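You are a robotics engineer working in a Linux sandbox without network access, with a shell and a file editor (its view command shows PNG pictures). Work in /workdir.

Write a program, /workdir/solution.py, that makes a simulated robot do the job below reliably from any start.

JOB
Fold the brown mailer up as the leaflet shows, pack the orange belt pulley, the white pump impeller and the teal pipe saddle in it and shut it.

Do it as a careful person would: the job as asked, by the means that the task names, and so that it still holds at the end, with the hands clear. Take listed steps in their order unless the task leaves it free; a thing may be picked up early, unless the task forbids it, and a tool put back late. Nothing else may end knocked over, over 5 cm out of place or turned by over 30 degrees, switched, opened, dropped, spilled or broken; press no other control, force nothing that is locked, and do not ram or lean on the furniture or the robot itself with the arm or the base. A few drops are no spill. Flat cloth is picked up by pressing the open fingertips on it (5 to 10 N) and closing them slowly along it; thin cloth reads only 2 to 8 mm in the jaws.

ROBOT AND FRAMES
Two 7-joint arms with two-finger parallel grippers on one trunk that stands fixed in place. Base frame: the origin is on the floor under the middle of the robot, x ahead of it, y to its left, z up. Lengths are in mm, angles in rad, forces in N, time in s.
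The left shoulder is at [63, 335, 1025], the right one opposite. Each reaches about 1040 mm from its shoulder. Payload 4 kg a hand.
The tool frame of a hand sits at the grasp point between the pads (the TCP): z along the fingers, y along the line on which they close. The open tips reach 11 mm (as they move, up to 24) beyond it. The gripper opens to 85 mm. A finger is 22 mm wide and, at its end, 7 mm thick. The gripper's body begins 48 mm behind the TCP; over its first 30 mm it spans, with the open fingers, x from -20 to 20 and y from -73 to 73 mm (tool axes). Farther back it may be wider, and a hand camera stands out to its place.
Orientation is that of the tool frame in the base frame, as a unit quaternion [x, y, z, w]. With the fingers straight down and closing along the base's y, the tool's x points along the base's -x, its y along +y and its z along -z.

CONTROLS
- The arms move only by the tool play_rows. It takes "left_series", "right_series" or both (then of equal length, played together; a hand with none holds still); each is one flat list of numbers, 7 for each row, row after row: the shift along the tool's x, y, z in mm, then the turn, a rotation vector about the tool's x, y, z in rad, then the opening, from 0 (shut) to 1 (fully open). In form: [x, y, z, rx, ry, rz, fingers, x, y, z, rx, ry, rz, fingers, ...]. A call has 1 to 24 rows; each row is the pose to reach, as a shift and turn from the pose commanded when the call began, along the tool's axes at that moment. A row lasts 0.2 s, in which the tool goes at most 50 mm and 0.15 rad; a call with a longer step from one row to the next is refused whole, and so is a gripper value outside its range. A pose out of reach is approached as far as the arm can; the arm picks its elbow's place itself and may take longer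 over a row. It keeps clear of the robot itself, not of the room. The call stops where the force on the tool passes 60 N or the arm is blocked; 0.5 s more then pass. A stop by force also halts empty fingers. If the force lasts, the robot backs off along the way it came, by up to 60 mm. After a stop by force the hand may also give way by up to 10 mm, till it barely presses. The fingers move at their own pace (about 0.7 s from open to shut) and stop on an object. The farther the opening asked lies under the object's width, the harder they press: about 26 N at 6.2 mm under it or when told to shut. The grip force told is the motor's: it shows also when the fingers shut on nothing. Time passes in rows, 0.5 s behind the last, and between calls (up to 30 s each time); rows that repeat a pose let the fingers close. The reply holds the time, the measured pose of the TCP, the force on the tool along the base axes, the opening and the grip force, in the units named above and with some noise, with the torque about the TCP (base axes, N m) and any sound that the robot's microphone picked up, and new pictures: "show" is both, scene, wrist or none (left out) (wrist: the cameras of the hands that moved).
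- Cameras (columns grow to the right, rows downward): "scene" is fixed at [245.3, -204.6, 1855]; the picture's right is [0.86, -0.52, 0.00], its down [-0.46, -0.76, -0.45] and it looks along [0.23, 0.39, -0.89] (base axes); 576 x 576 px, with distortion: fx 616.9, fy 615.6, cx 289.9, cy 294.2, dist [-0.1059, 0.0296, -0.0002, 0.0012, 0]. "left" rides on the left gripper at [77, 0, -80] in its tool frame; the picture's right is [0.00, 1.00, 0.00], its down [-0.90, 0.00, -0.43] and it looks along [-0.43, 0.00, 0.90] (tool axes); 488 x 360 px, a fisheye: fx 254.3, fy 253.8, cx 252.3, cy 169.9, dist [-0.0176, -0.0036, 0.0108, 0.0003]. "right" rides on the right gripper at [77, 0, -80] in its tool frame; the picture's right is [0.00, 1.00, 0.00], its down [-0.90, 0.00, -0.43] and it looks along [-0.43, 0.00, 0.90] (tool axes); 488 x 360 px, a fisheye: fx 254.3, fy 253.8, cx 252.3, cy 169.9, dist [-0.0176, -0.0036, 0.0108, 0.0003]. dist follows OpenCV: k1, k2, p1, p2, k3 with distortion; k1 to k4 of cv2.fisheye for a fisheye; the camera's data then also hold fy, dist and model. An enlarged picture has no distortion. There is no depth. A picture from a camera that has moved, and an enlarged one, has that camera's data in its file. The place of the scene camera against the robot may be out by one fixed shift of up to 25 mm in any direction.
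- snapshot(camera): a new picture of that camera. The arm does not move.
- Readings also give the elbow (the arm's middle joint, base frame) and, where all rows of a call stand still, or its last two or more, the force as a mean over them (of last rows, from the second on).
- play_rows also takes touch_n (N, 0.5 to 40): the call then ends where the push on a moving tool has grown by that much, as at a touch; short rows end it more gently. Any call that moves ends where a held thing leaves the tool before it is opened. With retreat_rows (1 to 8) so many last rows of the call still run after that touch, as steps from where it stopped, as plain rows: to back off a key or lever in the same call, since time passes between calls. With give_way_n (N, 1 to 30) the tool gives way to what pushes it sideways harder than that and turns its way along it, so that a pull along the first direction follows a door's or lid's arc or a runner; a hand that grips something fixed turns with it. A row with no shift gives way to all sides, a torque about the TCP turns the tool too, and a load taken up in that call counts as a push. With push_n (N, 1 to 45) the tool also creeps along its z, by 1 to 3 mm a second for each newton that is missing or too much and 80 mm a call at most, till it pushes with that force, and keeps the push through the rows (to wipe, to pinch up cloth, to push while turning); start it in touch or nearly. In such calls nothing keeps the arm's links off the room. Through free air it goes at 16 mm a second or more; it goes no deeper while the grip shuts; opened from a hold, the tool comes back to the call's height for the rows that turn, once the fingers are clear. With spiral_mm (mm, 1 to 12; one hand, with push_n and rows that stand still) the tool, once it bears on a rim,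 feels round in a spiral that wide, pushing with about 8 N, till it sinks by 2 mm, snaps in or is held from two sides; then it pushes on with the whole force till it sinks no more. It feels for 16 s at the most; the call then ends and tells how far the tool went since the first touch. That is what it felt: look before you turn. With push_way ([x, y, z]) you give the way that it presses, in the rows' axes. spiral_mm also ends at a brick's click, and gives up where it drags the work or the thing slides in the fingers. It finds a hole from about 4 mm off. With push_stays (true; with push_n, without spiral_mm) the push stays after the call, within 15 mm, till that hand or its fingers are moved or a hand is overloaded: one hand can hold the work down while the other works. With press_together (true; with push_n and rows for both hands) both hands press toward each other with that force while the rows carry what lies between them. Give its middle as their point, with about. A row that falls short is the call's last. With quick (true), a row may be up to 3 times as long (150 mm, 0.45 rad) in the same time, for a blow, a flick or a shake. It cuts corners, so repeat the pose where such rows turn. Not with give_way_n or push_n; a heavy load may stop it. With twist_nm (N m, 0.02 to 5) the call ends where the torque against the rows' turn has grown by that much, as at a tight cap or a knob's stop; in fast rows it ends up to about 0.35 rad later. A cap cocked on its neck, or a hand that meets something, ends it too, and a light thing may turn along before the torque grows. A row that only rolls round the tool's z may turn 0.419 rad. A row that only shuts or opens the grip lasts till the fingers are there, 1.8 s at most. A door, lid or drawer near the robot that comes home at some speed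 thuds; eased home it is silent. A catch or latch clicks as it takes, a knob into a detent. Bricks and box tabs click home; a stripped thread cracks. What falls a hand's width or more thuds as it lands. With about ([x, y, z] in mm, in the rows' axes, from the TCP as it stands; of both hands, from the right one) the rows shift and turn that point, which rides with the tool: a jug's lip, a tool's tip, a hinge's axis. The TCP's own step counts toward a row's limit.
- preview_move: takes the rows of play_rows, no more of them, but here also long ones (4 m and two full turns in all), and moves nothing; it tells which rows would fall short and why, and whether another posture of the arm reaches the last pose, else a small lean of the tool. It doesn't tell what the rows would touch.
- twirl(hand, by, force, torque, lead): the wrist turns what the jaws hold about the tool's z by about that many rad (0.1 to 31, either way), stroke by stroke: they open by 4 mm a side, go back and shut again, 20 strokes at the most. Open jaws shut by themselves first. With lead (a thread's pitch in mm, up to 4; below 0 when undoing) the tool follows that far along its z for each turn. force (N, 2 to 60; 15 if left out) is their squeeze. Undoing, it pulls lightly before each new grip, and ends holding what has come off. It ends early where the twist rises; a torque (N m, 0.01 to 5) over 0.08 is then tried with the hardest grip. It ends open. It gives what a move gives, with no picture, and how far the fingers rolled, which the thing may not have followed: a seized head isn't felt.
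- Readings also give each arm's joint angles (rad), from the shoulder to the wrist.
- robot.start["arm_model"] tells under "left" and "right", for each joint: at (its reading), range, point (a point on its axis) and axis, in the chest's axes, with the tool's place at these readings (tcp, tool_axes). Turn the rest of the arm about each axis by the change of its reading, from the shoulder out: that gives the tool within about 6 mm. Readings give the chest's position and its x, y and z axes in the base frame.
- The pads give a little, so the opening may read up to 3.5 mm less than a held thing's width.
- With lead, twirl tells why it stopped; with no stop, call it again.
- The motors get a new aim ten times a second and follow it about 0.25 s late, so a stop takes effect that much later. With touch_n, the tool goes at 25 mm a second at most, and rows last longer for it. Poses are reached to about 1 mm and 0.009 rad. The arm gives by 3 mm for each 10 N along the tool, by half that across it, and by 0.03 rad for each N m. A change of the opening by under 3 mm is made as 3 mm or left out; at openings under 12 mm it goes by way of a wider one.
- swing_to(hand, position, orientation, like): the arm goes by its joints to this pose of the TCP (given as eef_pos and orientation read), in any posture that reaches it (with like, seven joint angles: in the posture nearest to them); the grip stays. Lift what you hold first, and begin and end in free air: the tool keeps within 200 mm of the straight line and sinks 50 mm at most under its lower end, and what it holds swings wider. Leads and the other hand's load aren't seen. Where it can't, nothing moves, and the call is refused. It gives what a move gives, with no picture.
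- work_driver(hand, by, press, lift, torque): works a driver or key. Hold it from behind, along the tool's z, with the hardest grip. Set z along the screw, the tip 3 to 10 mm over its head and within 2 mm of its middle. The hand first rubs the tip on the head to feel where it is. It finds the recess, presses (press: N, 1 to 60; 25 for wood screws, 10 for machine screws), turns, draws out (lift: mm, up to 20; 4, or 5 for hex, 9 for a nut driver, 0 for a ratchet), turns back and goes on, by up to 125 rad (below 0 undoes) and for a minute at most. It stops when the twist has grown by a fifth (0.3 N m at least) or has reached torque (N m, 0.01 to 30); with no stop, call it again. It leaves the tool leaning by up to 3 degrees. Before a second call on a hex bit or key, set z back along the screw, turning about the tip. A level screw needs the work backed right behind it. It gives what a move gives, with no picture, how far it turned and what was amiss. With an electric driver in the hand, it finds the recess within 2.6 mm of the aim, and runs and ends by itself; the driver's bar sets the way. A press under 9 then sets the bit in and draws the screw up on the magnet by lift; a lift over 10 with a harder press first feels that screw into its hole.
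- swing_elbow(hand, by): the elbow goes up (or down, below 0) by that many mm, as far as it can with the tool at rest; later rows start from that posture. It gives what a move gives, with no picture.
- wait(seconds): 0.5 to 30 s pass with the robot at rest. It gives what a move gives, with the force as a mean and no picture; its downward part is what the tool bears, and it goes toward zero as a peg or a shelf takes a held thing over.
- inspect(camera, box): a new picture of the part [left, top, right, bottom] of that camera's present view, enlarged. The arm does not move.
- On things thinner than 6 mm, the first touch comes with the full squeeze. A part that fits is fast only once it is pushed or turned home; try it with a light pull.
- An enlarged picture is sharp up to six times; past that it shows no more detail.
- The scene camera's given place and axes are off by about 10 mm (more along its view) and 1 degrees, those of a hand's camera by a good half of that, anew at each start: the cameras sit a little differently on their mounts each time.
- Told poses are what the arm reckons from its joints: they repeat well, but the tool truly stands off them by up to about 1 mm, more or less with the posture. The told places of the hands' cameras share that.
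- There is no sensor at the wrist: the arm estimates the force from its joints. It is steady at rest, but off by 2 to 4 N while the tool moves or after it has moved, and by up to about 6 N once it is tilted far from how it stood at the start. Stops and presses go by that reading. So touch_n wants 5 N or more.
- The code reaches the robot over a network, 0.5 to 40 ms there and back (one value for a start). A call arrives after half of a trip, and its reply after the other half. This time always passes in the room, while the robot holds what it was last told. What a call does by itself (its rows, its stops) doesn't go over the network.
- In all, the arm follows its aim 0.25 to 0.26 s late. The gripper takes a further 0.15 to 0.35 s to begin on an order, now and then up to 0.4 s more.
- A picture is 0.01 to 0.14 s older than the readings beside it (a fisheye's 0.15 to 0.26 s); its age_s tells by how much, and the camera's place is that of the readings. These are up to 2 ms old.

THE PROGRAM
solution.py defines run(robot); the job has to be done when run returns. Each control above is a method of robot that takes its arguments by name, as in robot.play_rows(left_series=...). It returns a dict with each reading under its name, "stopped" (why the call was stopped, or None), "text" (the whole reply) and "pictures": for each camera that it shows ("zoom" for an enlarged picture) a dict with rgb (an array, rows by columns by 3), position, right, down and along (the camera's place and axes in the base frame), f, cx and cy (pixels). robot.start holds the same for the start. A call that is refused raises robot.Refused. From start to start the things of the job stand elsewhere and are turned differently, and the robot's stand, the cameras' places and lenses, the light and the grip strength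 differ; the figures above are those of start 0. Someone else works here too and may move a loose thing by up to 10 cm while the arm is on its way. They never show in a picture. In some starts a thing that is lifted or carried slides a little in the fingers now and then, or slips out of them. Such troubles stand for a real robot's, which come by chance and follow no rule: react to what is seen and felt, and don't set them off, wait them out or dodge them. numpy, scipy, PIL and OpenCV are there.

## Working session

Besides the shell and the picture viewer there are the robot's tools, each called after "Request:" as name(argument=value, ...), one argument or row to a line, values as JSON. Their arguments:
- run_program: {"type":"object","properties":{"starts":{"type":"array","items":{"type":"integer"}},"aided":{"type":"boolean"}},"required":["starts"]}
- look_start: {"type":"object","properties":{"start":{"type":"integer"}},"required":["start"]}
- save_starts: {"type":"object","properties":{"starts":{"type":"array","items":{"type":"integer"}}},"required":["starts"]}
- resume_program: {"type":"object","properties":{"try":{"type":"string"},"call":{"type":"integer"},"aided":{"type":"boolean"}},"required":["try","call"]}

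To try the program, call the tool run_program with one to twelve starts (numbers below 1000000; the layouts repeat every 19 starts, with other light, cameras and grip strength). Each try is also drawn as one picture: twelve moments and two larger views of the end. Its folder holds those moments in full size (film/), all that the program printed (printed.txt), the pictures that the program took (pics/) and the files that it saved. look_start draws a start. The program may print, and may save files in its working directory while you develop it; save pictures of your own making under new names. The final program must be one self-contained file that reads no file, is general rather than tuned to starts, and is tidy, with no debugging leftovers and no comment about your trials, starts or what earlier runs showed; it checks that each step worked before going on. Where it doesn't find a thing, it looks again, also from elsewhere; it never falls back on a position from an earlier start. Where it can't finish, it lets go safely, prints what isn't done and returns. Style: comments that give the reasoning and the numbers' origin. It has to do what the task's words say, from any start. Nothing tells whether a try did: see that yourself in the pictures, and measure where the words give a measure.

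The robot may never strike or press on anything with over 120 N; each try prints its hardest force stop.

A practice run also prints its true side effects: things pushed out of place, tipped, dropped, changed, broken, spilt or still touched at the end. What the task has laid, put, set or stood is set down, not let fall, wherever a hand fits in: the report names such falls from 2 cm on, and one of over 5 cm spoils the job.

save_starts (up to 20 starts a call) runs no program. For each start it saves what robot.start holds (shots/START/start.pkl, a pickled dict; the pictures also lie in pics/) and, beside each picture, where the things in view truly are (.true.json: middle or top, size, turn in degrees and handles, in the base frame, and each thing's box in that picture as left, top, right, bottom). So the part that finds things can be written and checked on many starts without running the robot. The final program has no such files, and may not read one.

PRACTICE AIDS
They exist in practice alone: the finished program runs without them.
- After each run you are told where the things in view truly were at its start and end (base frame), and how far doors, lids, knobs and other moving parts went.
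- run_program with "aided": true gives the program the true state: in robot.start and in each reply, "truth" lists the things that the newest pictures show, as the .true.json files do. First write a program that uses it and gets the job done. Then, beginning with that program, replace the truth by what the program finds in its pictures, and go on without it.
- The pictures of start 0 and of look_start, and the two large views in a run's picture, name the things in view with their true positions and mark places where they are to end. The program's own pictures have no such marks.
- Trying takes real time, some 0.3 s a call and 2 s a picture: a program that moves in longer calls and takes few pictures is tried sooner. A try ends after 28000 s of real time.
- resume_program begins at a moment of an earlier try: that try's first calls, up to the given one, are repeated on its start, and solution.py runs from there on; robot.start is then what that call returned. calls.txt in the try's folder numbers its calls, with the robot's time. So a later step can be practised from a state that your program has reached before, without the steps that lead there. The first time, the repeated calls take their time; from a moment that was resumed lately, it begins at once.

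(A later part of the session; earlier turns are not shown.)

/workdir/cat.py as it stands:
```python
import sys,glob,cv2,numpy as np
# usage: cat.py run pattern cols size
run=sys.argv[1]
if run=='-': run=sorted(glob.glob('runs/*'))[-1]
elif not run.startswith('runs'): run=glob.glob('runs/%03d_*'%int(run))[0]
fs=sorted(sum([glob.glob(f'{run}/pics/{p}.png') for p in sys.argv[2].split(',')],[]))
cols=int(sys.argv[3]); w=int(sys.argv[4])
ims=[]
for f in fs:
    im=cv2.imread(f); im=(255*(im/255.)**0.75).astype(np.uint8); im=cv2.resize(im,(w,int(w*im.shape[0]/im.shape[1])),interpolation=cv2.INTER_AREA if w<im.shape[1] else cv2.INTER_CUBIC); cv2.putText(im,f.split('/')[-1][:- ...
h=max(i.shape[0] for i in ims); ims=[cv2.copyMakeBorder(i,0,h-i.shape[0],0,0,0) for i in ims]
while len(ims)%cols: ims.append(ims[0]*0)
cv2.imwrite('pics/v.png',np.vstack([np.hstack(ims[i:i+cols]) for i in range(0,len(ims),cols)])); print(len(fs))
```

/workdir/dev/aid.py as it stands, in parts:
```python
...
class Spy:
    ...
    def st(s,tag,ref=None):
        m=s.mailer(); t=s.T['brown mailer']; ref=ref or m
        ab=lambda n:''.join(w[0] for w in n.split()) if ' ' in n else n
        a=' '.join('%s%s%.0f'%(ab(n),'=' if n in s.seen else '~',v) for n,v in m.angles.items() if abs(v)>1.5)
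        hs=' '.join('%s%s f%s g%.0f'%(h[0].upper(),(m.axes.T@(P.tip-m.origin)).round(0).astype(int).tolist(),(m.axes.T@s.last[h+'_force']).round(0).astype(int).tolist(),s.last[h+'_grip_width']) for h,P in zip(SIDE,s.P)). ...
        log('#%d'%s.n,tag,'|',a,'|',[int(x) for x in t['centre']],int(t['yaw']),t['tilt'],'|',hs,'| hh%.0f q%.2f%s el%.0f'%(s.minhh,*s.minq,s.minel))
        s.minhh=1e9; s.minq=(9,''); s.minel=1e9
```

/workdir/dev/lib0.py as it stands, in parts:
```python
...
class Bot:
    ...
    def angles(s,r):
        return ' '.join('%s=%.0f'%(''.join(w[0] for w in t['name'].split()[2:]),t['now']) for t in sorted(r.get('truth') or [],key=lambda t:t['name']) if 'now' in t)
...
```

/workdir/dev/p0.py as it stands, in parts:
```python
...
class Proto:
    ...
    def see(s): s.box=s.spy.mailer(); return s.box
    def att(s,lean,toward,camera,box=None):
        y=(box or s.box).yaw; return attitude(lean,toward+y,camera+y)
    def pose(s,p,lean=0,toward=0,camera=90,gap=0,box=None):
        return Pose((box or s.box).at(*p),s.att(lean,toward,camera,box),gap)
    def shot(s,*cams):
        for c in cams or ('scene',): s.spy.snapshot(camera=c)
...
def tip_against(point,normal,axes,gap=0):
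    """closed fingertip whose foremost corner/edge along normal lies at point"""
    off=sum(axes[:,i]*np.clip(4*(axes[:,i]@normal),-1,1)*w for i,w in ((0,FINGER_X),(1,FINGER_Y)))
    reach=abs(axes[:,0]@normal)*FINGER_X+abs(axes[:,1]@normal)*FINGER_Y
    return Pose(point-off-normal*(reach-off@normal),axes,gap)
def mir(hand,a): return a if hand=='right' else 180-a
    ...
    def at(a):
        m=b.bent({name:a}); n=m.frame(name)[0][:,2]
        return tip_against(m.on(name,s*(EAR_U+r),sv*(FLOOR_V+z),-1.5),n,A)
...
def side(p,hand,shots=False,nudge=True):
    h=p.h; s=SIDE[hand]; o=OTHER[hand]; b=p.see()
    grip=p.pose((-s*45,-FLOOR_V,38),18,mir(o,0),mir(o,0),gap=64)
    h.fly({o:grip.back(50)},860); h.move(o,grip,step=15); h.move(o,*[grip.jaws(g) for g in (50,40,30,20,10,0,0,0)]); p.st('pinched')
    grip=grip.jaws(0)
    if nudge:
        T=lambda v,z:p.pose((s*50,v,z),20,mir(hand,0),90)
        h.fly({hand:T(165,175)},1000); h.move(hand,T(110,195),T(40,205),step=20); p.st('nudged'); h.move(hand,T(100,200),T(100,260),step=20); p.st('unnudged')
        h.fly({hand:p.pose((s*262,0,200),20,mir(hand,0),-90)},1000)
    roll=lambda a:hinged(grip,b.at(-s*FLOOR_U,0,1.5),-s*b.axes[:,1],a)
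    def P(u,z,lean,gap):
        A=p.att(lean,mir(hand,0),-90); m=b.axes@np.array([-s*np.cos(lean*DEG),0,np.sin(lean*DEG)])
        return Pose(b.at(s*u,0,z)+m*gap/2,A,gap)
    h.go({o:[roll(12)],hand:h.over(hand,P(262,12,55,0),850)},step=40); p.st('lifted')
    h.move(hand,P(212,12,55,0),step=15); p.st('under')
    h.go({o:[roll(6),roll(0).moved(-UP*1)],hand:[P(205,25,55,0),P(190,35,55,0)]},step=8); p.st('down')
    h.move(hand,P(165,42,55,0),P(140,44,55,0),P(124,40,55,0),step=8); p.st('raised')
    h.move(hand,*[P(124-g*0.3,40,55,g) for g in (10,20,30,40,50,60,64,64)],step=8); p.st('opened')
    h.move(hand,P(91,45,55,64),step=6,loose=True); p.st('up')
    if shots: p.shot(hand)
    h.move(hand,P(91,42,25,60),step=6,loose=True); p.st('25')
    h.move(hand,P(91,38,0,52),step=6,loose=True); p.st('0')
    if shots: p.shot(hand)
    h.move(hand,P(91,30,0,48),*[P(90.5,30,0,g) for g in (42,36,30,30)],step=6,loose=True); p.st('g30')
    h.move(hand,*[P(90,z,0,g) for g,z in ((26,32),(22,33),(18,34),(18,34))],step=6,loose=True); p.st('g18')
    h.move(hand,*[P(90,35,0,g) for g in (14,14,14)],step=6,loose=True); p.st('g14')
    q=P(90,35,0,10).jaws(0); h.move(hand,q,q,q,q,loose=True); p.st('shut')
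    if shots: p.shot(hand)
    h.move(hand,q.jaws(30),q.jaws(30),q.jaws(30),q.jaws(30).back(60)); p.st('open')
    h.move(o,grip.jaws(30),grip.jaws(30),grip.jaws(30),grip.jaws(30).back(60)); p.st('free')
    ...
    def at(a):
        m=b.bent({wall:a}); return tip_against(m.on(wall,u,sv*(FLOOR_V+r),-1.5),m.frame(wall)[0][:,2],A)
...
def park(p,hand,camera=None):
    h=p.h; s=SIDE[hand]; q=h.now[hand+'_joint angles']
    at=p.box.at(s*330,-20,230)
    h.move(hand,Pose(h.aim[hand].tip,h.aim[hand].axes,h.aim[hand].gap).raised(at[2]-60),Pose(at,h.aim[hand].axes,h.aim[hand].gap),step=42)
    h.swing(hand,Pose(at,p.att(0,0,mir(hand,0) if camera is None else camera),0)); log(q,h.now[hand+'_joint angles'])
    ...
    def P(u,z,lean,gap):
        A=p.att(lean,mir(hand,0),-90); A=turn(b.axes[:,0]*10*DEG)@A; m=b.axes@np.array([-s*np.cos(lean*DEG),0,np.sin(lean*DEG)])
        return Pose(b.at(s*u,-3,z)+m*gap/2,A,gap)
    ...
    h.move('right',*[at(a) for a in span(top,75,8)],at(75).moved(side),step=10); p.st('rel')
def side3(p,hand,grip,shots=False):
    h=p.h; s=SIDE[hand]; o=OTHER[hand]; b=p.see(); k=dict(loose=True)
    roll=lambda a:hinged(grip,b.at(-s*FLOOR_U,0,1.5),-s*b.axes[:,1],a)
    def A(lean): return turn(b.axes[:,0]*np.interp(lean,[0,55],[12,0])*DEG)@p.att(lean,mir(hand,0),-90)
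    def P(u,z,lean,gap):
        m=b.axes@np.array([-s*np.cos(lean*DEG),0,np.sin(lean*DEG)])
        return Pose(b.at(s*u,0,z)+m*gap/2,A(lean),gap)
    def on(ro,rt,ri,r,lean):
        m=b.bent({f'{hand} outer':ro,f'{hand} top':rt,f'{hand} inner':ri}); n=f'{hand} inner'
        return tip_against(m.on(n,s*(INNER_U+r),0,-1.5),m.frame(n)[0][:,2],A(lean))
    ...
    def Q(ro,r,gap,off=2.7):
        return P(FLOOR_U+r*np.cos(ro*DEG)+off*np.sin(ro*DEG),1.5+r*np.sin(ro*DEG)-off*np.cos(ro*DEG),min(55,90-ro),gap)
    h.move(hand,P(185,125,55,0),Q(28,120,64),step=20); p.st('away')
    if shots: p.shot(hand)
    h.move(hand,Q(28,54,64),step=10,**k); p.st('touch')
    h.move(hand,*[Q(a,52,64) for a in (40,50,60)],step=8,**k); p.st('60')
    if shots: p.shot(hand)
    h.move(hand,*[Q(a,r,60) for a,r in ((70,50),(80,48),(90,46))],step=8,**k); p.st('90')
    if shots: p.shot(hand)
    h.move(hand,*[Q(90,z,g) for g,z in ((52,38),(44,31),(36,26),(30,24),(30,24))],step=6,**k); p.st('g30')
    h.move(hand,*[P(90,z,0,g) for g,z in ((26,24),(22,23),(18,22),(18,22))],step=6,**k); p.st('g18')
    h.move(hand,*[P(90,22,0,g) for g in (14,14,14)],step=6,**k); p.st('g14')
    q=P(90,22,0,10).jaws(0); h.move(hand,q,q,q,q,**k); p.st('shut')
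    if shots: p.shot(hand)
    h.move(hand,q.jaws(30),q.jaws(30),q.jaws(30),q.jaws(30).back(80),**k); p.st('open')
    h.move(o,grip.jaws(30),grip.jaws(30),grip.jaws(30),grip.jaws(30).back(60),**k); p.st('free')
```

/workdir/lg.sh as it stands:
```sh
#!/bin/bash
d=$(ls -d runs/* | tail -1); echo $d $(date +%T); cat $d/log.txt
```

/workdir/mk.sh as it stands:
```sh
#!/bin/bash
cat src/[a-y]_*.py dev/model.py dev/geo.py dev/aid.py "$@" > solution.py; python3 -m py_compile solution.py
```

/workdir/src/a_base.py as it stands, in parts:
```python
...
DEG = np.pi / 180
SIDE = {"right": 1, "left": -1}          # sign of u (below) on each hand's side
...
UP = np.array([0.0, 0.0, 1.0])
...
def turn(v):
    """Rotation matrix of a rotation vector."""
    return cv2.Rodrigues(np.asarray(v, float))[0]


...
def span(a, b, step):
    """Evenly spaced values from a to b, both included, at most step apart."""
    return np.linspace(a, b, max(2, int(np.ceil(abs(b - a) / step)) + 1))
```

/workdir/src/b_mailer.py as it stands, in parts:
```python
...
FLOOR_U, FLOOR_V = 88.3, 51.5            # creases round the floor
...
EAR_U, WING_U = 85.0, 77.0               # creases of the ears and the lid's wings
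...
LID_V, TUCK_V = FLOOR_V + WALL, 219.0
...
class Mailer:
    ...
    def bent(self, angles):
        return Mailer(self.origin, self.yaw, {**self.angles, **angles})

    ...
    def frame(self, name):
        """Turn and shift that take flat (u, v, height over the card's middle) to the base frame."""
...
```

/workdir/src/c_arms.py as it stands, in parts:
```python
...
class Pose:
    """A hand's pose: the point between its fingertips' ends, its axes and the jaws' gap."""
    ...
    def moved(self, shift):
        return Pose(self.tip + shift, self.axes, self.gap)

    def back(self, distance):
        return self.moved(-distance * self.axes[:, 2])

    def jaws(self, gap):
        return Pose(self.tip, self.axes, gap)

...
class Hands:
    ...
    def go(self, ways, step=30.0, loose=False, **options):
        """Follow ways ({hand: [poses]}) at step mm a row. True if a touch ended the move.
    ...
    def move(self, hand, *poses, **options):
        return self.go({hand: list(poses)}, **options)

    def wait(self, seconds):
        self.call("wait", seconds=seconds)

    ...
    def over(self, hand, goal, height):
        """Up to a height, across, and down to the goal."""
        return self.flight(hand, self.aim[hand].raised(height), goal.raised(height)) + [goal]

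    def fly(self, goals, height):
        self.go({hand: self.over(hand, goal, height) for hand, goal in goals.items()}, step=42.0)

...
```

View /workdir/pics/ortho.png

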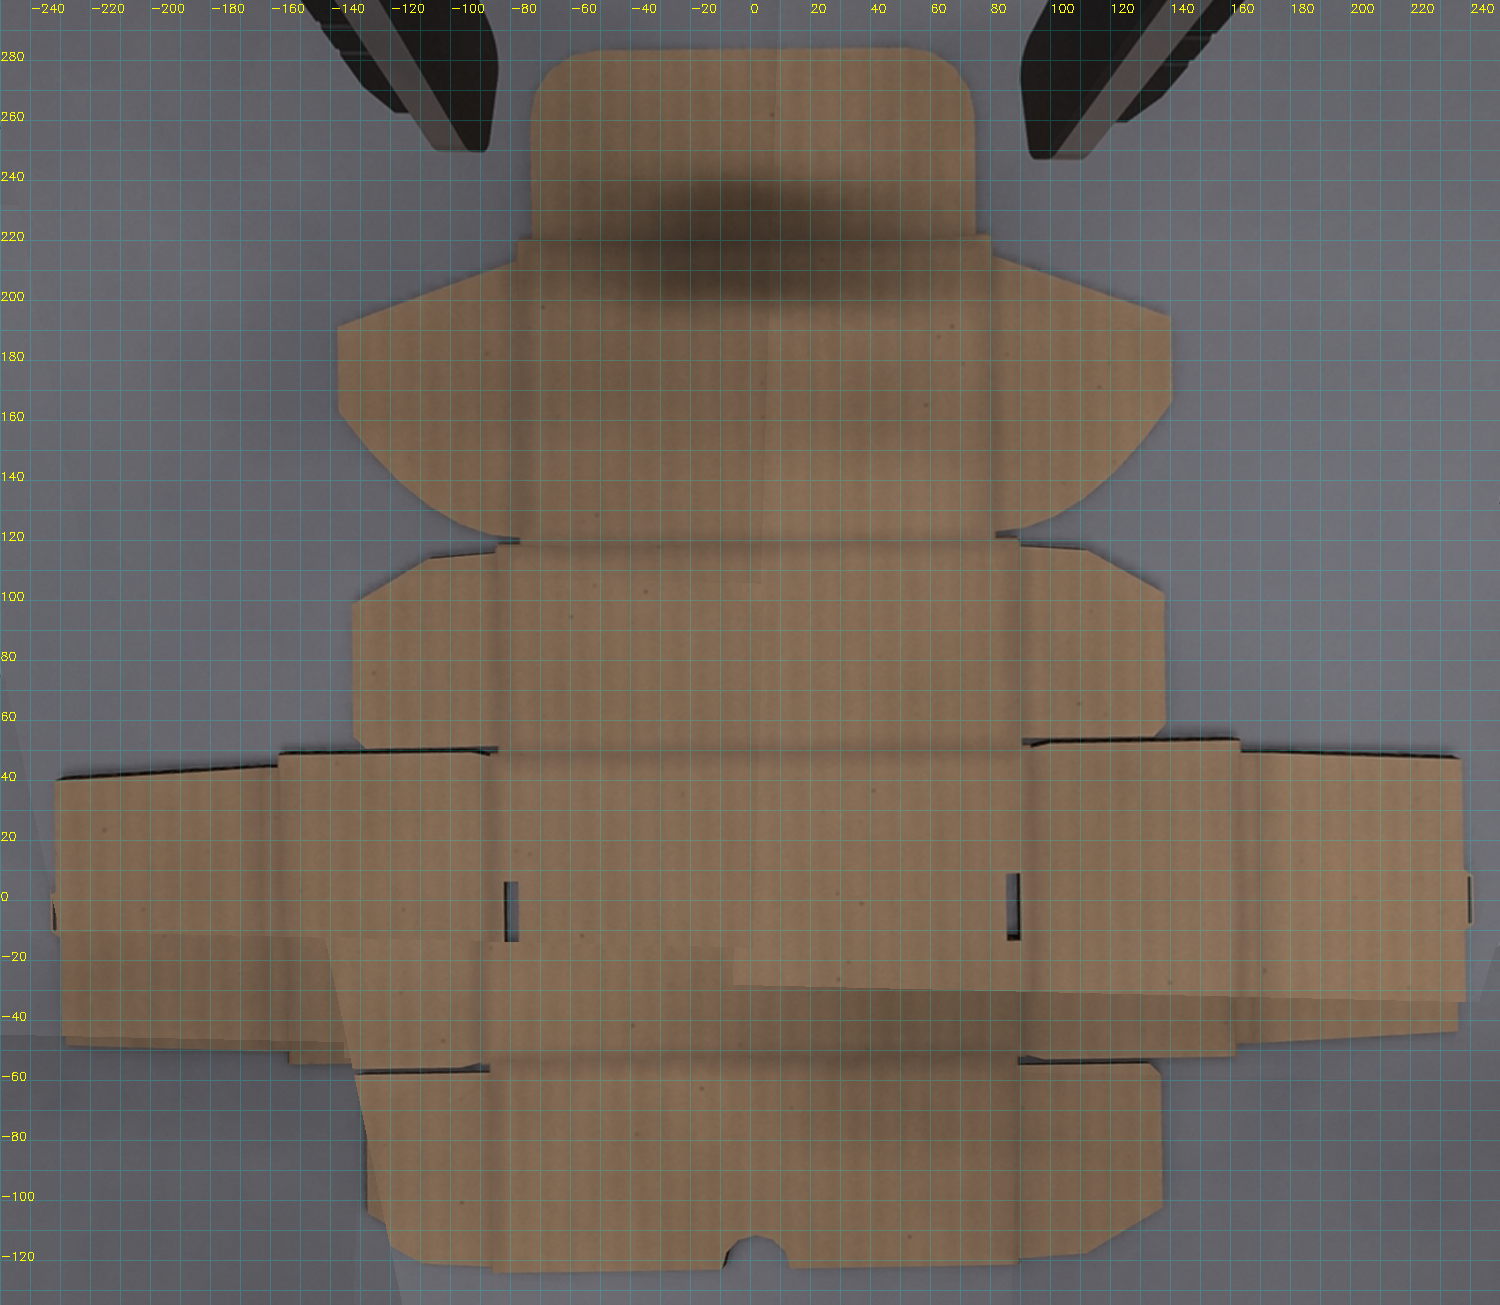

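```bash
cd /workdir && python3 - <<'EOF'
s=open('dev/p0.py').read()
s=s.replace("def side3(p,hand,grip,shots=False):","def side3(p,hand,grip,shots=False,first=True):")
a=s.index("    h.go({o:[roll(12)],hand:h.over(hand,P(262,12,55,0),850)},step=40); p.st('lifted')",s.index("def side3"))
b=s.index("    h.move(hand,*[P(90,z,0,g) for g,z in ((26,24)")
s=s[:a]+'''    def Q(ro,r,gap,lean,off=2.7):
        return P(FLOOR_U+r*np.cos(ro*DEG)+off*np.sin(ro*DEG),1.5+r*np.sin(ro*DEG)-off*np.cos(ro*DEG),lean,gap)
    if first:
        h.go({o:[roll(12)],hand:h.over(hand,P(262,12,55,0),850)},step=40); p.st('lifted')
        h.move(hand,P(212,12,55,0),step=15); p.st('under')
        h.go({o:[roll(6),roll(0).moved(-UP*1)],hand:[P(210,35,55,0),on(20,12,10,50,55)]},step=8); p.st('down')
        h.move(hand,*[on(*q) for q in ((35,15,12,49,55),(50,19,15,48,55),(70,24,19,46,55),(90,30,24,45,55))],step=12); p.st('up')
        h.move(hand,*[on(*q) for q in ((90,50,40,44,40),(90,65,52,44,25),(90,80,62,44,15))],step=10); p.st('pre')
        h.wait(3)
        h.move(hand,*[on(*q) for q in ((90,65,52,44,25),(90,50,40,44,40),(75,40,35,44,55))],P(130,125,55,0),step=15); p.st('back')
        h.move(hand,P(185,125,55,0),Q(28,120,64,55),step=20); p.st('away')
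    h.move(hand,Q(30,80,70,55),Q(35,52,70,55),step=10,**k); p.st('touch')
    h.move(hand,*[Q(a,50,70,55) for a in (45,55,65)],step=8,**k); p.st('65')
    h.move(hand,*[Q(a,48,70,50) for a in (75,85,91)],step=8,**k); p.st('90')
    if shots: p.shot(hand)
    h.move(hand,Q(91,44,64,25),step=8,**k); p.st('l25')
    h.move(hand,Q(91,38,56,0),step=8,**k); p.st('l0')
    if shots: p.shot(hand)
    h.move(hand,*[Q(90,z,g,0) for g,z in ((50,32),(44,27),(44,27))],step=6,**k); p.st('g44')
    h.move(hand,*[Q(90,z,g,0) for g,z in ((36,25),(30,24),(30,24))],step=6,**k); p.st('g30')
'''+s[b:]
open('dev/p0.py','w').write(s)
EOF
cat > dev/e18.py <<'EOF'
def run(robot):
    p=Proto(robot,122,{'right':64,'left':0}); h=p.h
    side3(p,'right',h.aim['left'],True,False)
    p.shot()
EOF
./mk.sh dev/p0.py dev/e18.py
```

```text
(no output)
```

Request:
resume_program(
  try="runs/042_start15",
  call=122,
  aided=true,
)

```text
start 15: the program ran to its end; ended at 360 s after 16 calls; force stops 0; side effects: none; picture: runs/044_start15/film.png
truly, at the start (base frame, mm): brown mailer middle [479.0, 160.0, 741.0], turned -87.0 degrees; orange belt pulley middle [561.0, -141.0, 752.0], turned -89.0 degrees; brown mailer inside top [483.0, 160.0, 743.0], turned -87.0 degrees; white pump impeller middle [631.0, -139.0, 752.0], turned -89.0 degrees; teal pipe saddle middle [701.0, -137.0, 752.0], turned -89.0 degrees; brown mailer left outer wall middle [472.0, 282.0, 741.0], turned to -0.0 degrees (shut 90.0, open 0.0); brown mailer left back ear middle [556.0, 272.0, 741.0], turned to 0.0 degrees (shut 90.0, open 0.0); brown mailer back wall middle [564.0, 165.0, 741.0], turned to -0.0 degrees (shut 90.0, open 0.0); brown mailer left wall top middle [469.0, 320.0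, 741.0], turned to -0.0 degrees (shut 90.0, open 0.0); brown mailer left front ear middle [389.0, 262.0, 741.0], turned to -0.0 degrees (shut 90.0, open 0.0); brown mailer front wall middle [394.0, 155.0, 741.0], turned to 0.0 degrees (shut 90.0, open 0.0); grey order tray middle [631.0, -139.0, 744.0], turned -89.0 degrees; brown mailer left inner wall middle [467.0, 356.0, 741.0], turned to -0.0 degrees (shut 90.0, open 0.0); brown mailer right inner wall middle [491.0, -36.0, 741.0], turned to -0.0 degrees (shut 90.0, open 0.0); brown mailer left lid wing middle [642.0, 272.0, 741.0], turned to 0.0 degrees (shut 90.0, open 0.0); brown mailer lid middle [648.0, 170.0, 741.0], turned to -0.0 degrees (shut 90.0, open 0.0)
truly, at the end (base frame, mm): brown mailer middle [445.0, 159.0, 741.0], turned -91.0 degrees; orange belt pulley middle [561.0, -141.0, 752.0], turned -89.0 degrees; brown mailer inside top [449.0, 159.0, 743.0], turned -91.0 degrees; white pump impeller middle [631.0, -139.0, 752.0], turned -89.0 degrees; teal pipe saddle middle [701.0, -137.0, 752.0], turned -89.0 degrees; brown mailer right wall top middle [443.0, 74.0, 810.0], turned to 76.6 degrees (shut 90.0, open 0.0); brown mailer right lid wing middle [500.0, 56.0, 858.0], turned to 0.9 degrees (shut 90.0, open 0.0); brown mailer left front ear middle [417.0, 243.0, 774.0], turned to 93.0 degrees (shut 90.0, open 0.0); brown mailer right inner wall middle [443.0, 78.0, 778.0], turned to 102.6 degrees (shut 90.0, open 0.0); brown mailer right front ear middle [414.0, 75.0, 774.0], turned to 89.5 degrees (shut 90.0, open 0.0); brown mailer right outer wall middle [443.0, 71.0, 776.0], turned to 89.7 degrees (shut 90.0, open 0.0); brown mailer right back ear middle [476.0, 74.0, 776.0], turned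 to 89.5 degrees (shut 90.0, open 0.0); brown mailer front wall middle [393.0, 160.0, 775.0], turned to 89.7 degrees (shut 90.0, open 0.0); brown mailer left lid wing middle [505.0, 260.0, 858.0], turned to 0.1 degrees (shut 90.0, open 0.0); brown mailer lid middle [503.0, 158.0, 859.0], turned to 7.5 degrees (shut 90.0, open 0.0); brown mailer left back ear middle [479.0, 243.0, 776.0], turned to 91.7 degrees (shut 90.0, open 0.0)
truly, parts that move: brown mailer left outer wall turns from 90 (shut) to 0 (open) degrees: -0 at the start, -0 to 10.1 on the way, 0.6 at the end; brown mailer left back ear turns from 90 (shut) to 0 (open) degrees: 0 at the start, 0 to 91.8 on the way, 91.7 at the end; brown mailer back wall turns from 90 (shut) to 0 (open) degrees: -0 at the start, -0 to 83.7 on the way, 83.7 at the end; brown mailer left wall top turns from 90 (shut) to 0 (open) degrees: -0 at the start, -0.6 to -0 on the way, -0 at the end; brown mailer left front ear turns from 90 (shut) to 0 (open) degrees: -0 at the start, -0 to 93.1 on the way, 93 at the end; brown mailer front wall turns from 90 (shut) to 0 (open) degrees: 0 at the start, 0 to 90.2 on the way, 89.7 at the end; brown mailer left inner wall turns from 90 (shut) to 0 (open) degrees: -0 at the start, -0 to 0.5 on the way, 0.5 at the end; brown mailer right inner wall turns from 90 (shut) to 0 (open) degrees: -0 at the start, -0.1 to 108.7 on the way, 102.6 at the end
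```

```bash
cd /workdir && ./lg.sh | cut -c1-300;  python3 cat.py - '*' 3 480
```

```text
runs/044_start15 03:40:12
#123 touch | front=90 back=83 rfe=91 rbe=87 ro=54 rt=62 ri=29 lfe=93 lbe=92 | [445, 160, 741] -91 0 | R[113,0,58] f[-2,1,-2] g71 L[-42,-52,39] f[0,1,5] g3 | hh132 q0.33l4 el1126
#124 65 | front=90 back=83 rfe=91 rbe=87 ro=63 rt=52 ri=27 lfe=93 lbe=92 | [445, 160, 742] -91 0 | R[92,1,75] f[2,1,-3] g71 L[-42,-52,39] f[0,1,5] g3 | hh114 q0.33l4 el1167
#125 90 | front=90 back~83 lid=8 rfe=91 rbe=89 ro=87 rt=51 ri=26 lfe=93 lbe=92 | [445, 160, 741] -91 0 | R[69,1,76] f[-1,0,-2] g71 L[-42,-52,39] f[0,1,4] g3 | hh89 q0.32l4 el1219
#127 l25 | front=90 back=83 lid=8 rfe=91 rbe=89 ro=88 rt=64 ri=30 lfe=93 lbe=92 | [445, 160, 741] -91 0 | R[62,0,60] f[-1,-1,-1] g64 L[-42,-52,39] f[-1,0,4] g3 | hh72 q0.33l4 el1315
#128 l0 | front=90 back=83 lid=8 rfe=91 rbe=89 ro=89 rt=85 ri=40 lfe=93 lbe=92 | [445, 160, 741] -91 0 | R[62,0,40] f[0,0,2] g56 L[-42,-52,39] f[-1,0,4] g3 | hh44 q0.33l4 el1301
#130 g44 | front=90 back=83 lid~8 rfe=91 rbe=90 ro=89 rt=91 ri=51 lfe=93 lbe=92 | [445, 160, 741] -91 0 | R[69,1,29] f[-1,0,1] g44 L[-42,-52,39] f[-1,0,4] g3 | hh48 q0.33l4 el1300
#131 g30 | front=90 back=84 lid~8 rfe=90 rbe=90 ro=89 rt=92 ri=65 lfe=93 lbe=92 | [445, 159, 741] -91 0 | R[75,0,26] f[-3,-2,-1] g30 L[-43,-52,39] f[0,0,5] g3 | hh54 q0.33l4 el1302
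#132 g18 | front=90 back=84 lid~8 rfe=89 rbe=89 ro=89 rt=88 ri=78 lfe=93 lbe=92 | [445, 159, 741] -91 0 | R[79,1,24] f[-3,-2,5] g22 L[-43,-52,39] f[0,0,5] g3 | hh58 q0.33l4 el1304
#133 g14 | front=90 back=84 lid~8 rfe=89 rbe=89 ro=89 rt=81 ri=88 lfe=93 lbe=92 | [445, 159, 741] -91 0 | R[80,1,24] f[-6,-3,4] g19 L[-43,-52,39] f[0,1,4] g3 | hh60 q0.33l4 el1306
#134 shut | front=90 back=84 lid~8 rfe=90 rbe=90 ro=90 rt=71 ri=109 lfe=93 lbe=92 | [445, 159, 741] -91 0 | R[85,1,24] f[-3,-3,4] g9 L[-42,-52,39] f[1,1,5] g3 | hh64 q0.33l4 el1305
#136 open | front=90 back~84 lid=8 rfe=90 rbe=90 ro=90 rt=76 ri=103 lfe=93 lbe=92 | [445, 159, 741] -91 0 | R[84,-17,101] f[0,-2,-1] g30 L[-42,-52,39] f[1,1,5] g3 | hh42 q0.33l4 el1344
#137 free | front=90 back~84 lid=8 rfe=90 rbe=90 ro=90 rt=77 ri=103 lfe=93 lbe=92 | [445, 159, 741] -91 0 | R[84,-17,100] f[0,-2,-1] g30 L[-61,-53,95] f[1,0,-1] g30 | hh77 q0.37l4 el1343
4
```

```bash
cd /workdir
cat > dev/e19.py <<'EOF'
def run(robot):
    p=Proto(robot,137,{'right':30,'left':30}); h=p.h; k=dict(loose=True); b=p.box
    A=turn(b.axes[:,0]*12*DEG)@p.att(0,0,-90)
    T=lambda z:Pose(b.at(84,-5,z),A,0)
    h.move('right',T(100),T(100),T(100),T(78)); p.st('over')
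    for z in (72,69,66,63,60,57):
        h.move('right',T(z),T(z),step=2,**k); p.st('z%d'%z)
    h.move('right',T(130),**k); p.st('off')
    p.shot('right')
EOF
./mk.sh dev/p0.py dev/e19.py
```

```text
(no output)
```

Request:
resume_program(
  try="runs/044_start15",
  call=137,
  aided=true,
)

```text
start 15: the program ran to its end; ended at 370 s after 9 calls; force stops 0; side effects: none; picture: runs/045_start15/film.png
truly, at the start (base frame, mm): brown mailer middle [479.0, 160.0, 741.0], turned -87.0 degrees; orange belt pulley middle [561.0, -141.0, 752.0], turned -89.0 degrees; brown mailer inside top [483.0, 160.0, 743.0], turned -87.0 degrees; white pump impeller middle [631.0, -139.0, 752.0], turned -89.0 degrees; teal pipe saddle middle [701.0, -137.0, 752.0], turned -89.0 degrees; brown mailer left outer wall middle [472.0, 282.0, 741.0], turned to -0.0 degrees (shut 90.0, open 0.0); brown mailer left back ear middle [556.0, 272.0, 741.0], turned to 0.0 degrees (shut 90.0, open 0.0); brown mailer back wall middle [564.0, 165.0, 741.0], turned to -0.0 degrees (shut 90.0, open 0.0); brown mailer left wall top middle [469.0, 320.0, 741.0], turned to -0.0 degrees (shut 90.0, open 0.0); brown mailer left front ear middle [389.0, 262.0, 741.0], turned to -0.0 degrees (shut 90.0, open 0.0); brown mailer front wall middle [394.0, 155.0, 741.0], turned to 0.0 degrees (shut 90.0, open 0.0); grey order tray middle [631.0, -139.0, 744.0], turned -89.0 degrees; brown mailer left inner wall middle [467.0, 356.0, 741.0], turned to -0.0 degrees (shut 90.0, open 0.0); brown mailer right inner wall middle [491.0, -36.0, 741.0], turned to -0.0 degrees (shut 90.0, open 0.0); brown mailer left lid wing middle [642.0, 272.0, 741.0], turned to 0.0 degrees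 (shut 90.0, open 0.0); brown mailer lid middle [648.0, 170.0, 741.0], turned to -0.0 degrees (shut 90.0, open 0.0)
truly, at the end (base frame, mm): brown mailer middle [445.0, 158.0, 741.0], turned -91.0 degrees; orange belt pulley middle [561.0, -141.0, 752.0], turned -89.0 degrees; brown mailer inside top [449.0, 158.0, 743.0], turned -91.0 degrees; white pump impeller middle [631.0, -139.0, 752.0], turned -89.0 degrees; teal pipe saddle middle [701.0, -137.0, 752.0], turned -89.0 degrees; brown mailer right lid wing middle [490.0, 56.0, 859.0], turned to 0.9 degrees (shut 90.0, open 0.0); brown mailer right wall top middle [443.0, 73.0, 809.0], turned to 94.2 degrees (shut 90.0, open 0.0); brown mailer left front ear middle [416.0, 243.0, 775.0], turned to 93.0 degrees (shut 90.0, open 0.0); brown mailer left lid wing middle [494.0, 259.0, 859.0], turned to 0.1 degrees (shut 90.0, open 0.0); brown mailer front wall middle [392.0, 159.0, 775.0], turned to 88.4 degrees (shut 90.0, open 0.0); brown mailer tuck flap middle [484.0, 158.0, 939.0], turned to -0.1 degrees (shut 90.0, open 0.0); brown mailer lid middle [492.0, 157.0, 859.0], turned to 7.5 degrees (shut 90.0, open 0.0); brown mailer left back ear middle [476.0, 242.0, 775.0], turned to 91.7 degrees (shut 90.0, open 0.0); brown mailer right inner wall middle [443.0, 77.0, 776.0], turned to 85.2 degrees (shut 90.0, open 0.0); brown mailer right outer wall middle [443.0, 70.0, 776.0], turned to 89.6 degrees (shut 90.0, open 0.0); brown mailer right front ear middle [413.0, 74.0, 775.0], turned to 89.4 degrees (shut 90.0, open 0.0)
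truly, parts that move: brown mailer left outer wall turns from 90 (shut) to 0 (open) degrees: -0 at the start, -0 to 0.6 on the way, 0.6 at the end; brown mailer left back ear turns from 90 (shut) to 0 (open) degrees: 0 at the start, 0 to 91.7 on the way, 91.7 at the end; brown mailer back wall turns from 90 (shut) to 0 (open) degrees: -0 at the start, -0 to 83.7 on the way, 83.7 at the end; brown mailer left wall top turns from 90 (shut) to 0 (open) degrees: -0 at the start, -0 to -0 on the way, -0 at the end; brown mailer left front ear turns from 90 (shut) to 0 (open) degrees: -0 at the start, -0 to 93 on the way, 93 at the end; brown mailer front wall turns from 90 (shut) to 0 (open) degrees: 0 at the start, 0 to 89.7 on the way, 88.4 at the end; brown mailer left inner wall turns from 90 (shut) to 0 (open) degrees: -0 at the start, -0 to -0 on the way, -0 at the end; brown mailer right inner wall turns from 90 (shut) to 0 (open) degrees: -0 at the start, -0 to 108.7 on the way, 85.2 at the end
```

```bash
cd /workdir && ./lg.sh | cut -c1-300; grep -il "click" runs/*/log.txt runs/*/printed.txt runs/*/calls.txt
```

```text
runs/045_start15 03:41:38
#138 over | front=90 lid=8 rfe=90 rbe=90 ro=90 rt=77 ri=103 lfe=93 lbe=92 | [445, 159, 741] -91 0 | R[84,-5,78] f[0,-1,0] g0 L[-61,-52,94] f[1,0,-1] g30 | hh76 q0.37l4 el1331
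   #139 heard: click
#139 z72 | front=88 lid=8 rfe=90 rbe=90 ro=90 rt=81 ri=98 lfe=93 lbe=92 | [445, 159, 741] -91 0 | R[83,-4,74] f[-1,-1,4] g0 L[-61,-52,94] f[1,0,-1] g30 | hh76 q0.37l4 el1329
#140 z69 | front=88 lid=8 rfe=90 rbe=90 ro=90 rt=83 ri=97 lfe=93 lbe=92 | [445, 159, 741] -91 0 | R[83,-4,74] f[-2,-3,9] g0 L[-61,-53,94] f[1,0,-1] g30 | hh76 q0.37l4 el1329
#141 z66 | front=88 lid=8 rfe=90 rbe=90 ro=90 rt=87 ri=93 lfe=93 lbe=92 | [445, 159, 741] -91 0 | R[82,-4,73] f[-1,-3,12] g0 L[-61,-53,94] f[1,0,-1] g30 | hh75 q0.37l4 el1329
#142 z63 | front=88 lid=8 rfe=90 rbe=90 ro=90 rt=92 ri=87 lfe=93 lbe=92 | [445, 159, 741] -91 0 | R[82,-4,73] f[-1,-4,17] g0 L[-61,-53,94] f[1,0,-1] g30 | hh75 q0.37l4 el1329
#143 z60 | front=88 lid=8 rfe=90 rbe=90 ro=90 rt=94 ri=85 lfe=93 lbe=92 | [445, 159, 741] -91 0 | R[82,-4,73] f[0,-5,20] g0 L[-61,-53,94] f[1,0,-1] g30 | hh75 q0.37l4 el1329
#144 z57 | front=88 lid=8 rfe=90 rbe=90 ro=90 rt=94 ri=85 lfe=93 lbe=92 | [445, 159, 741] -91 0 | R[82,-4,73] f[1,-6,25] g0 L[-61,-53,94] f[1,0,-1] g30 | hh75 q0.37l4 el1329
#145 off | front=88 lid=8 rfe=89 rbe~90 ro=90 rt=94 ri=85 lfe=93 lbe=92 | [445, 158, 741] -91 0 | R[83,-4,131] f[-3,-2,-1] g0 L[-62,-52,94] f[1,-1,-1] g30 | hh73 q0.37l4 el1350
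runs/045_start15/log.txt
```

```bash
cd /workdir
cat >> dev/p0.py <<'EOF'
def pinch_front(p,o):
    h=p.h; b=p.see(); s=SIDE[o]
    grip=p.pose((s*45,-FLOOR_V,38),18,mir(o,0),mir(o,0),gap=40)
    h.fly({o:grip.back(50)},860); h.move(o,grip,step=15); h.move(o,*[grip.jaws(g) for g in (30,20,10,0,0,0)]); p.st('pinched')
    return grip.jaws(0)
def press_top(p,hand):
    h=p.h; b=p.see(); s=SIDE[hand]
    A=turn(b.axes[:,0]*12*DEG)@p.att(0,0,-90)
    T=lambda z:Pose(b.at(s*84,-5,z),A,0)
    h.move(hand,T(100),T(100),T(100),T(78),loose=True); h.move(hand,T(62),T(62),step=3,loose=True); p.st('pressed')
    h.move(hand,T(130),loose=True); p.st('off')
def wing(p,hand,top=165,d=38,r=42,give=14):
    h=p.h; s=SIDE[hand]; b=p.see(); name=f'{hand} wing'
    def at(a):
        A=p.att(55,mir(hand,np.interp(a,[0,90,160],[20,0,-15])),-90)
        m=b.bent({name:a,'lid':b.angles['lid']+np.interp(a,[0,30,90,160],[0,10,0,-give])}); n=m.frame(name)[0][:,2]
        return tip_against(m.on(name,s*(WING_U+r),LID_V+d,-1.5),n,A)
    out=b.axes[:,0]*s
    s0=at(-25); h.fly({hand:s0.moved(out*60)},900)
    h.move(hand,s0,step=15)
    for a0,a1 in ((-25,40),(40,100),(100,140),(140,top)):
        h.move(hand,*[at(a) for a in span(a0,a1,10)],step=10); p.st(name+' %d'%a1)
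    h.wait(6)
    h.move(hand,*[at(a) for a in span(top,65,10)],at(65).moved(out*50+UP*15),step=10); p.st('rel')
EOF
cat > dev/e20.py <<'EOF'
def run(robot):
    p=Proto(robot,145,{'right':0,'left':30}); h=p.h; k=dict(loose=True); b=p.box
    h.fly({'left':p.pose((-300,0,200),0,0,-90)},930)
    park(p,'right',90); park(p,'left',-90)
    grip=pinch_front(p,'right')
    side3(p,'left',grip)
    press_top(p,'left'); p.shot()
    h.fly({'left':p.pose((-300,0,200),0,0,-90)},930)
    grip=pinch_front(p,'right')
    wing(p,'left'); p.shot()
    h.move('right',grip.jaws(30),grip.jaws(30),grip.jaws(30),grip.jaws(30).back(60),**k)
    park(p,'left',90); h.fly({'right':p.pose((300,0,200),0,0,-90)},930)
    grip=pinch_front(p,'left')
    wing(p,'right')
    h.move('left',grip.jaws(30),grip.jaws(30),grip.jaws(30),grip.jaws(30).back(60),**k)
    park(p,'right',90); park(p,'left',90); p.shot(); p.st('end')
EOF
./mk.sh dev/p0.py dev/e20.py
```

```text
(no output)
```

Request:
resume_program(
  try="runs/045_start15",
  call=145,
  aided=true,
)

```text
start 15: the program ran to its end; ended at 572 s after 73 calls; force stops 0; side effects: none; picture: runs/046_start15/film.png
truly, at the start (base frame, mm): brown mailer middle [479.0, 160.0, 741.0], turned -87.0 degrees; orange belt pulley middle [561.0, -141.0, 752.0], turned -89.0 degrees; brown mailer inside top [483.0, 160.0, 743.0], turned -87.0 degrees; white pump impeller middle [631.0, -139.0, 752.0], turned -89.0 degrees; teal pipe saddle middle [701.0, -137.0, 752.0], turned -89.0 degrees; brown mailer left outer wall middle [472.0, 282.0, 741.0], turned to -0.0 degrees (shut 90.0, open 0.0); brown mailer left back ear middle [556.0, 272.0, 741.0], turned to 0.0 degrees (shut 90.0, open 0.0); brown mailer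 back wall middle [564.0, 165.0, 741.0], turned to -0.0 degrees (shut 90.0, open 0.0); brown mailer left wall top middle [469.0, 320.0, 741.0], turned to -0.0 degrees (shut 90.0, open 0.0); brown mailer left front ear middle [389.0, 262.0, 741.0], turned to -0.0 degrees (shut 90.0, open 0.0); brown mailer front wall middle [394.0, 155.0, 741.0], turned to 0.0 degrees (shut 90.0, open 0.0); grey order tray middle [631.0, -139.0, 744.0], turned -89.0 degrees; brown mailer left inner wall middle [467.0, 356.0, 741.0], turned to -0.0 degrees (shut 90.0, open 0.0); brown mailer right inner wall middle [491.0, -36.0, 741.0], turned to -0.0 degrees (shut 90.0, open 0.0); brown mailer left lid wing middle [642.0, 272.0, 741.0], turned to 0.0 degrees (shut 90.0, open 0.0); brown mailer lid middle [648.0, 170.0, 741.0], turned to -0.0 degrees (shut 90.0, open 0.0)
truly, at the end (base frame, mm): brown mailer middle [456.0, 159.0, 741.0], turned -129.0 degrees; orange belt pulley middle [561.0, -141.0, 752.0], turned -89.0 degrees; brown mailer inside top [459.0, 157.0, 743.0], turned -129.0 degrees; white pump impeller middle [631.0, -139.0, 752.0], turned -89.0 degrees; teal pipe saddle middle [701.0, -137.0, 752.0], turned -89.0 degrees; brown mailer right lid wing middle [421.0, 57.0, 857.0], turned to 1.4 degrees (shut 90.0, open 0.0); brown mailer left lid wing middle [513.0, 206.0, 851.0], turned to 101.4 degrees (shut 90.0, open 0.0); brown mailer left wall top middle [510.0, 226.0, 809.0], turned to 91.0 degrees (shut 90.0, open 0.0); brown mailer right wall top middle [403.0, 93.0, 809.0], turned to 90.7 degrees (shut 90.0, open 0.0); brown mailer left front ear middle [488.0, 243.0, 774.0], turned to 89.5 degrees (shut 90.0, open 0.0); brown mailer left outer wall middle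 [512.0, 228.0, 776.0], turned to 89.6 degrees (shut 90.0, open 0.0); brown mailer right back ear middle [425.0, 75.0, 774.0], turned to 89.5 degrees (shut 90.0, open 0.0); blue cloth middle [714.0, 615.0, 763.0], its own corners [[637.0, 638.0, 741.0], [644.0, 526.0, 747.0], [791.0, 649.0, 741.0], [698.0, 676.0, 758.0]], 21% lying open; brown mailer tuck flap middle [470.0, 149.0, 935.0], turned to -0.0 degrees (shut 90.0, open 0.0); brown mailer left inner wall middle [508.0, 223.0, 776.0], turned to 88.4 degrees (shut 90.0, open 0.0); brown mailer right outer wall middle [401.0, 91.0, 776.0], turned to 89.6 degrees (shut 90.0, open 0.0)
truly, parts that move: brown mailer left outer wall turns from 90 (shut) to 0 (open) degrees: -0 at the start, -0 to 90.4 on the way, 89.6 at the end; brown mailer left back ear turns from 90 (shut) to 0 (open) degrees: 0 at the start, 0 to 91.7 on the way, 89.4 at the end; brown mailer back wall turns from 90 (shut) to 0 (open) degrees: -0 at the start, -0 to 91 on the way, 91 at the end; brown mailer left wall top turns from 90 (shut) to 0 (open) degrees: -0 at the start, -0.1 to 99 on the way, 91 at the end; brown mailer left front ear turns from 90 (shut) to 0 (open) degrees: -0 at the start, -0 to 93 on the way, 89.5 at the end; brown mailer front wall turns from 90 (shut) to 0 (open) degrees: 0 at the start, 0 to 91 on the way, 90.4 at the end; brown mailer left inner wall turns from 90 (shut) to 0 (open) degrees: -0 at the start, -0 to 108.8 on the way, 88.4 at the end; brown mailer right inner wall turns from 90 (shut) to 0 (open) degrees: -0 at the start, -0 to 102.6 on the way, 88.7 at the end
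```

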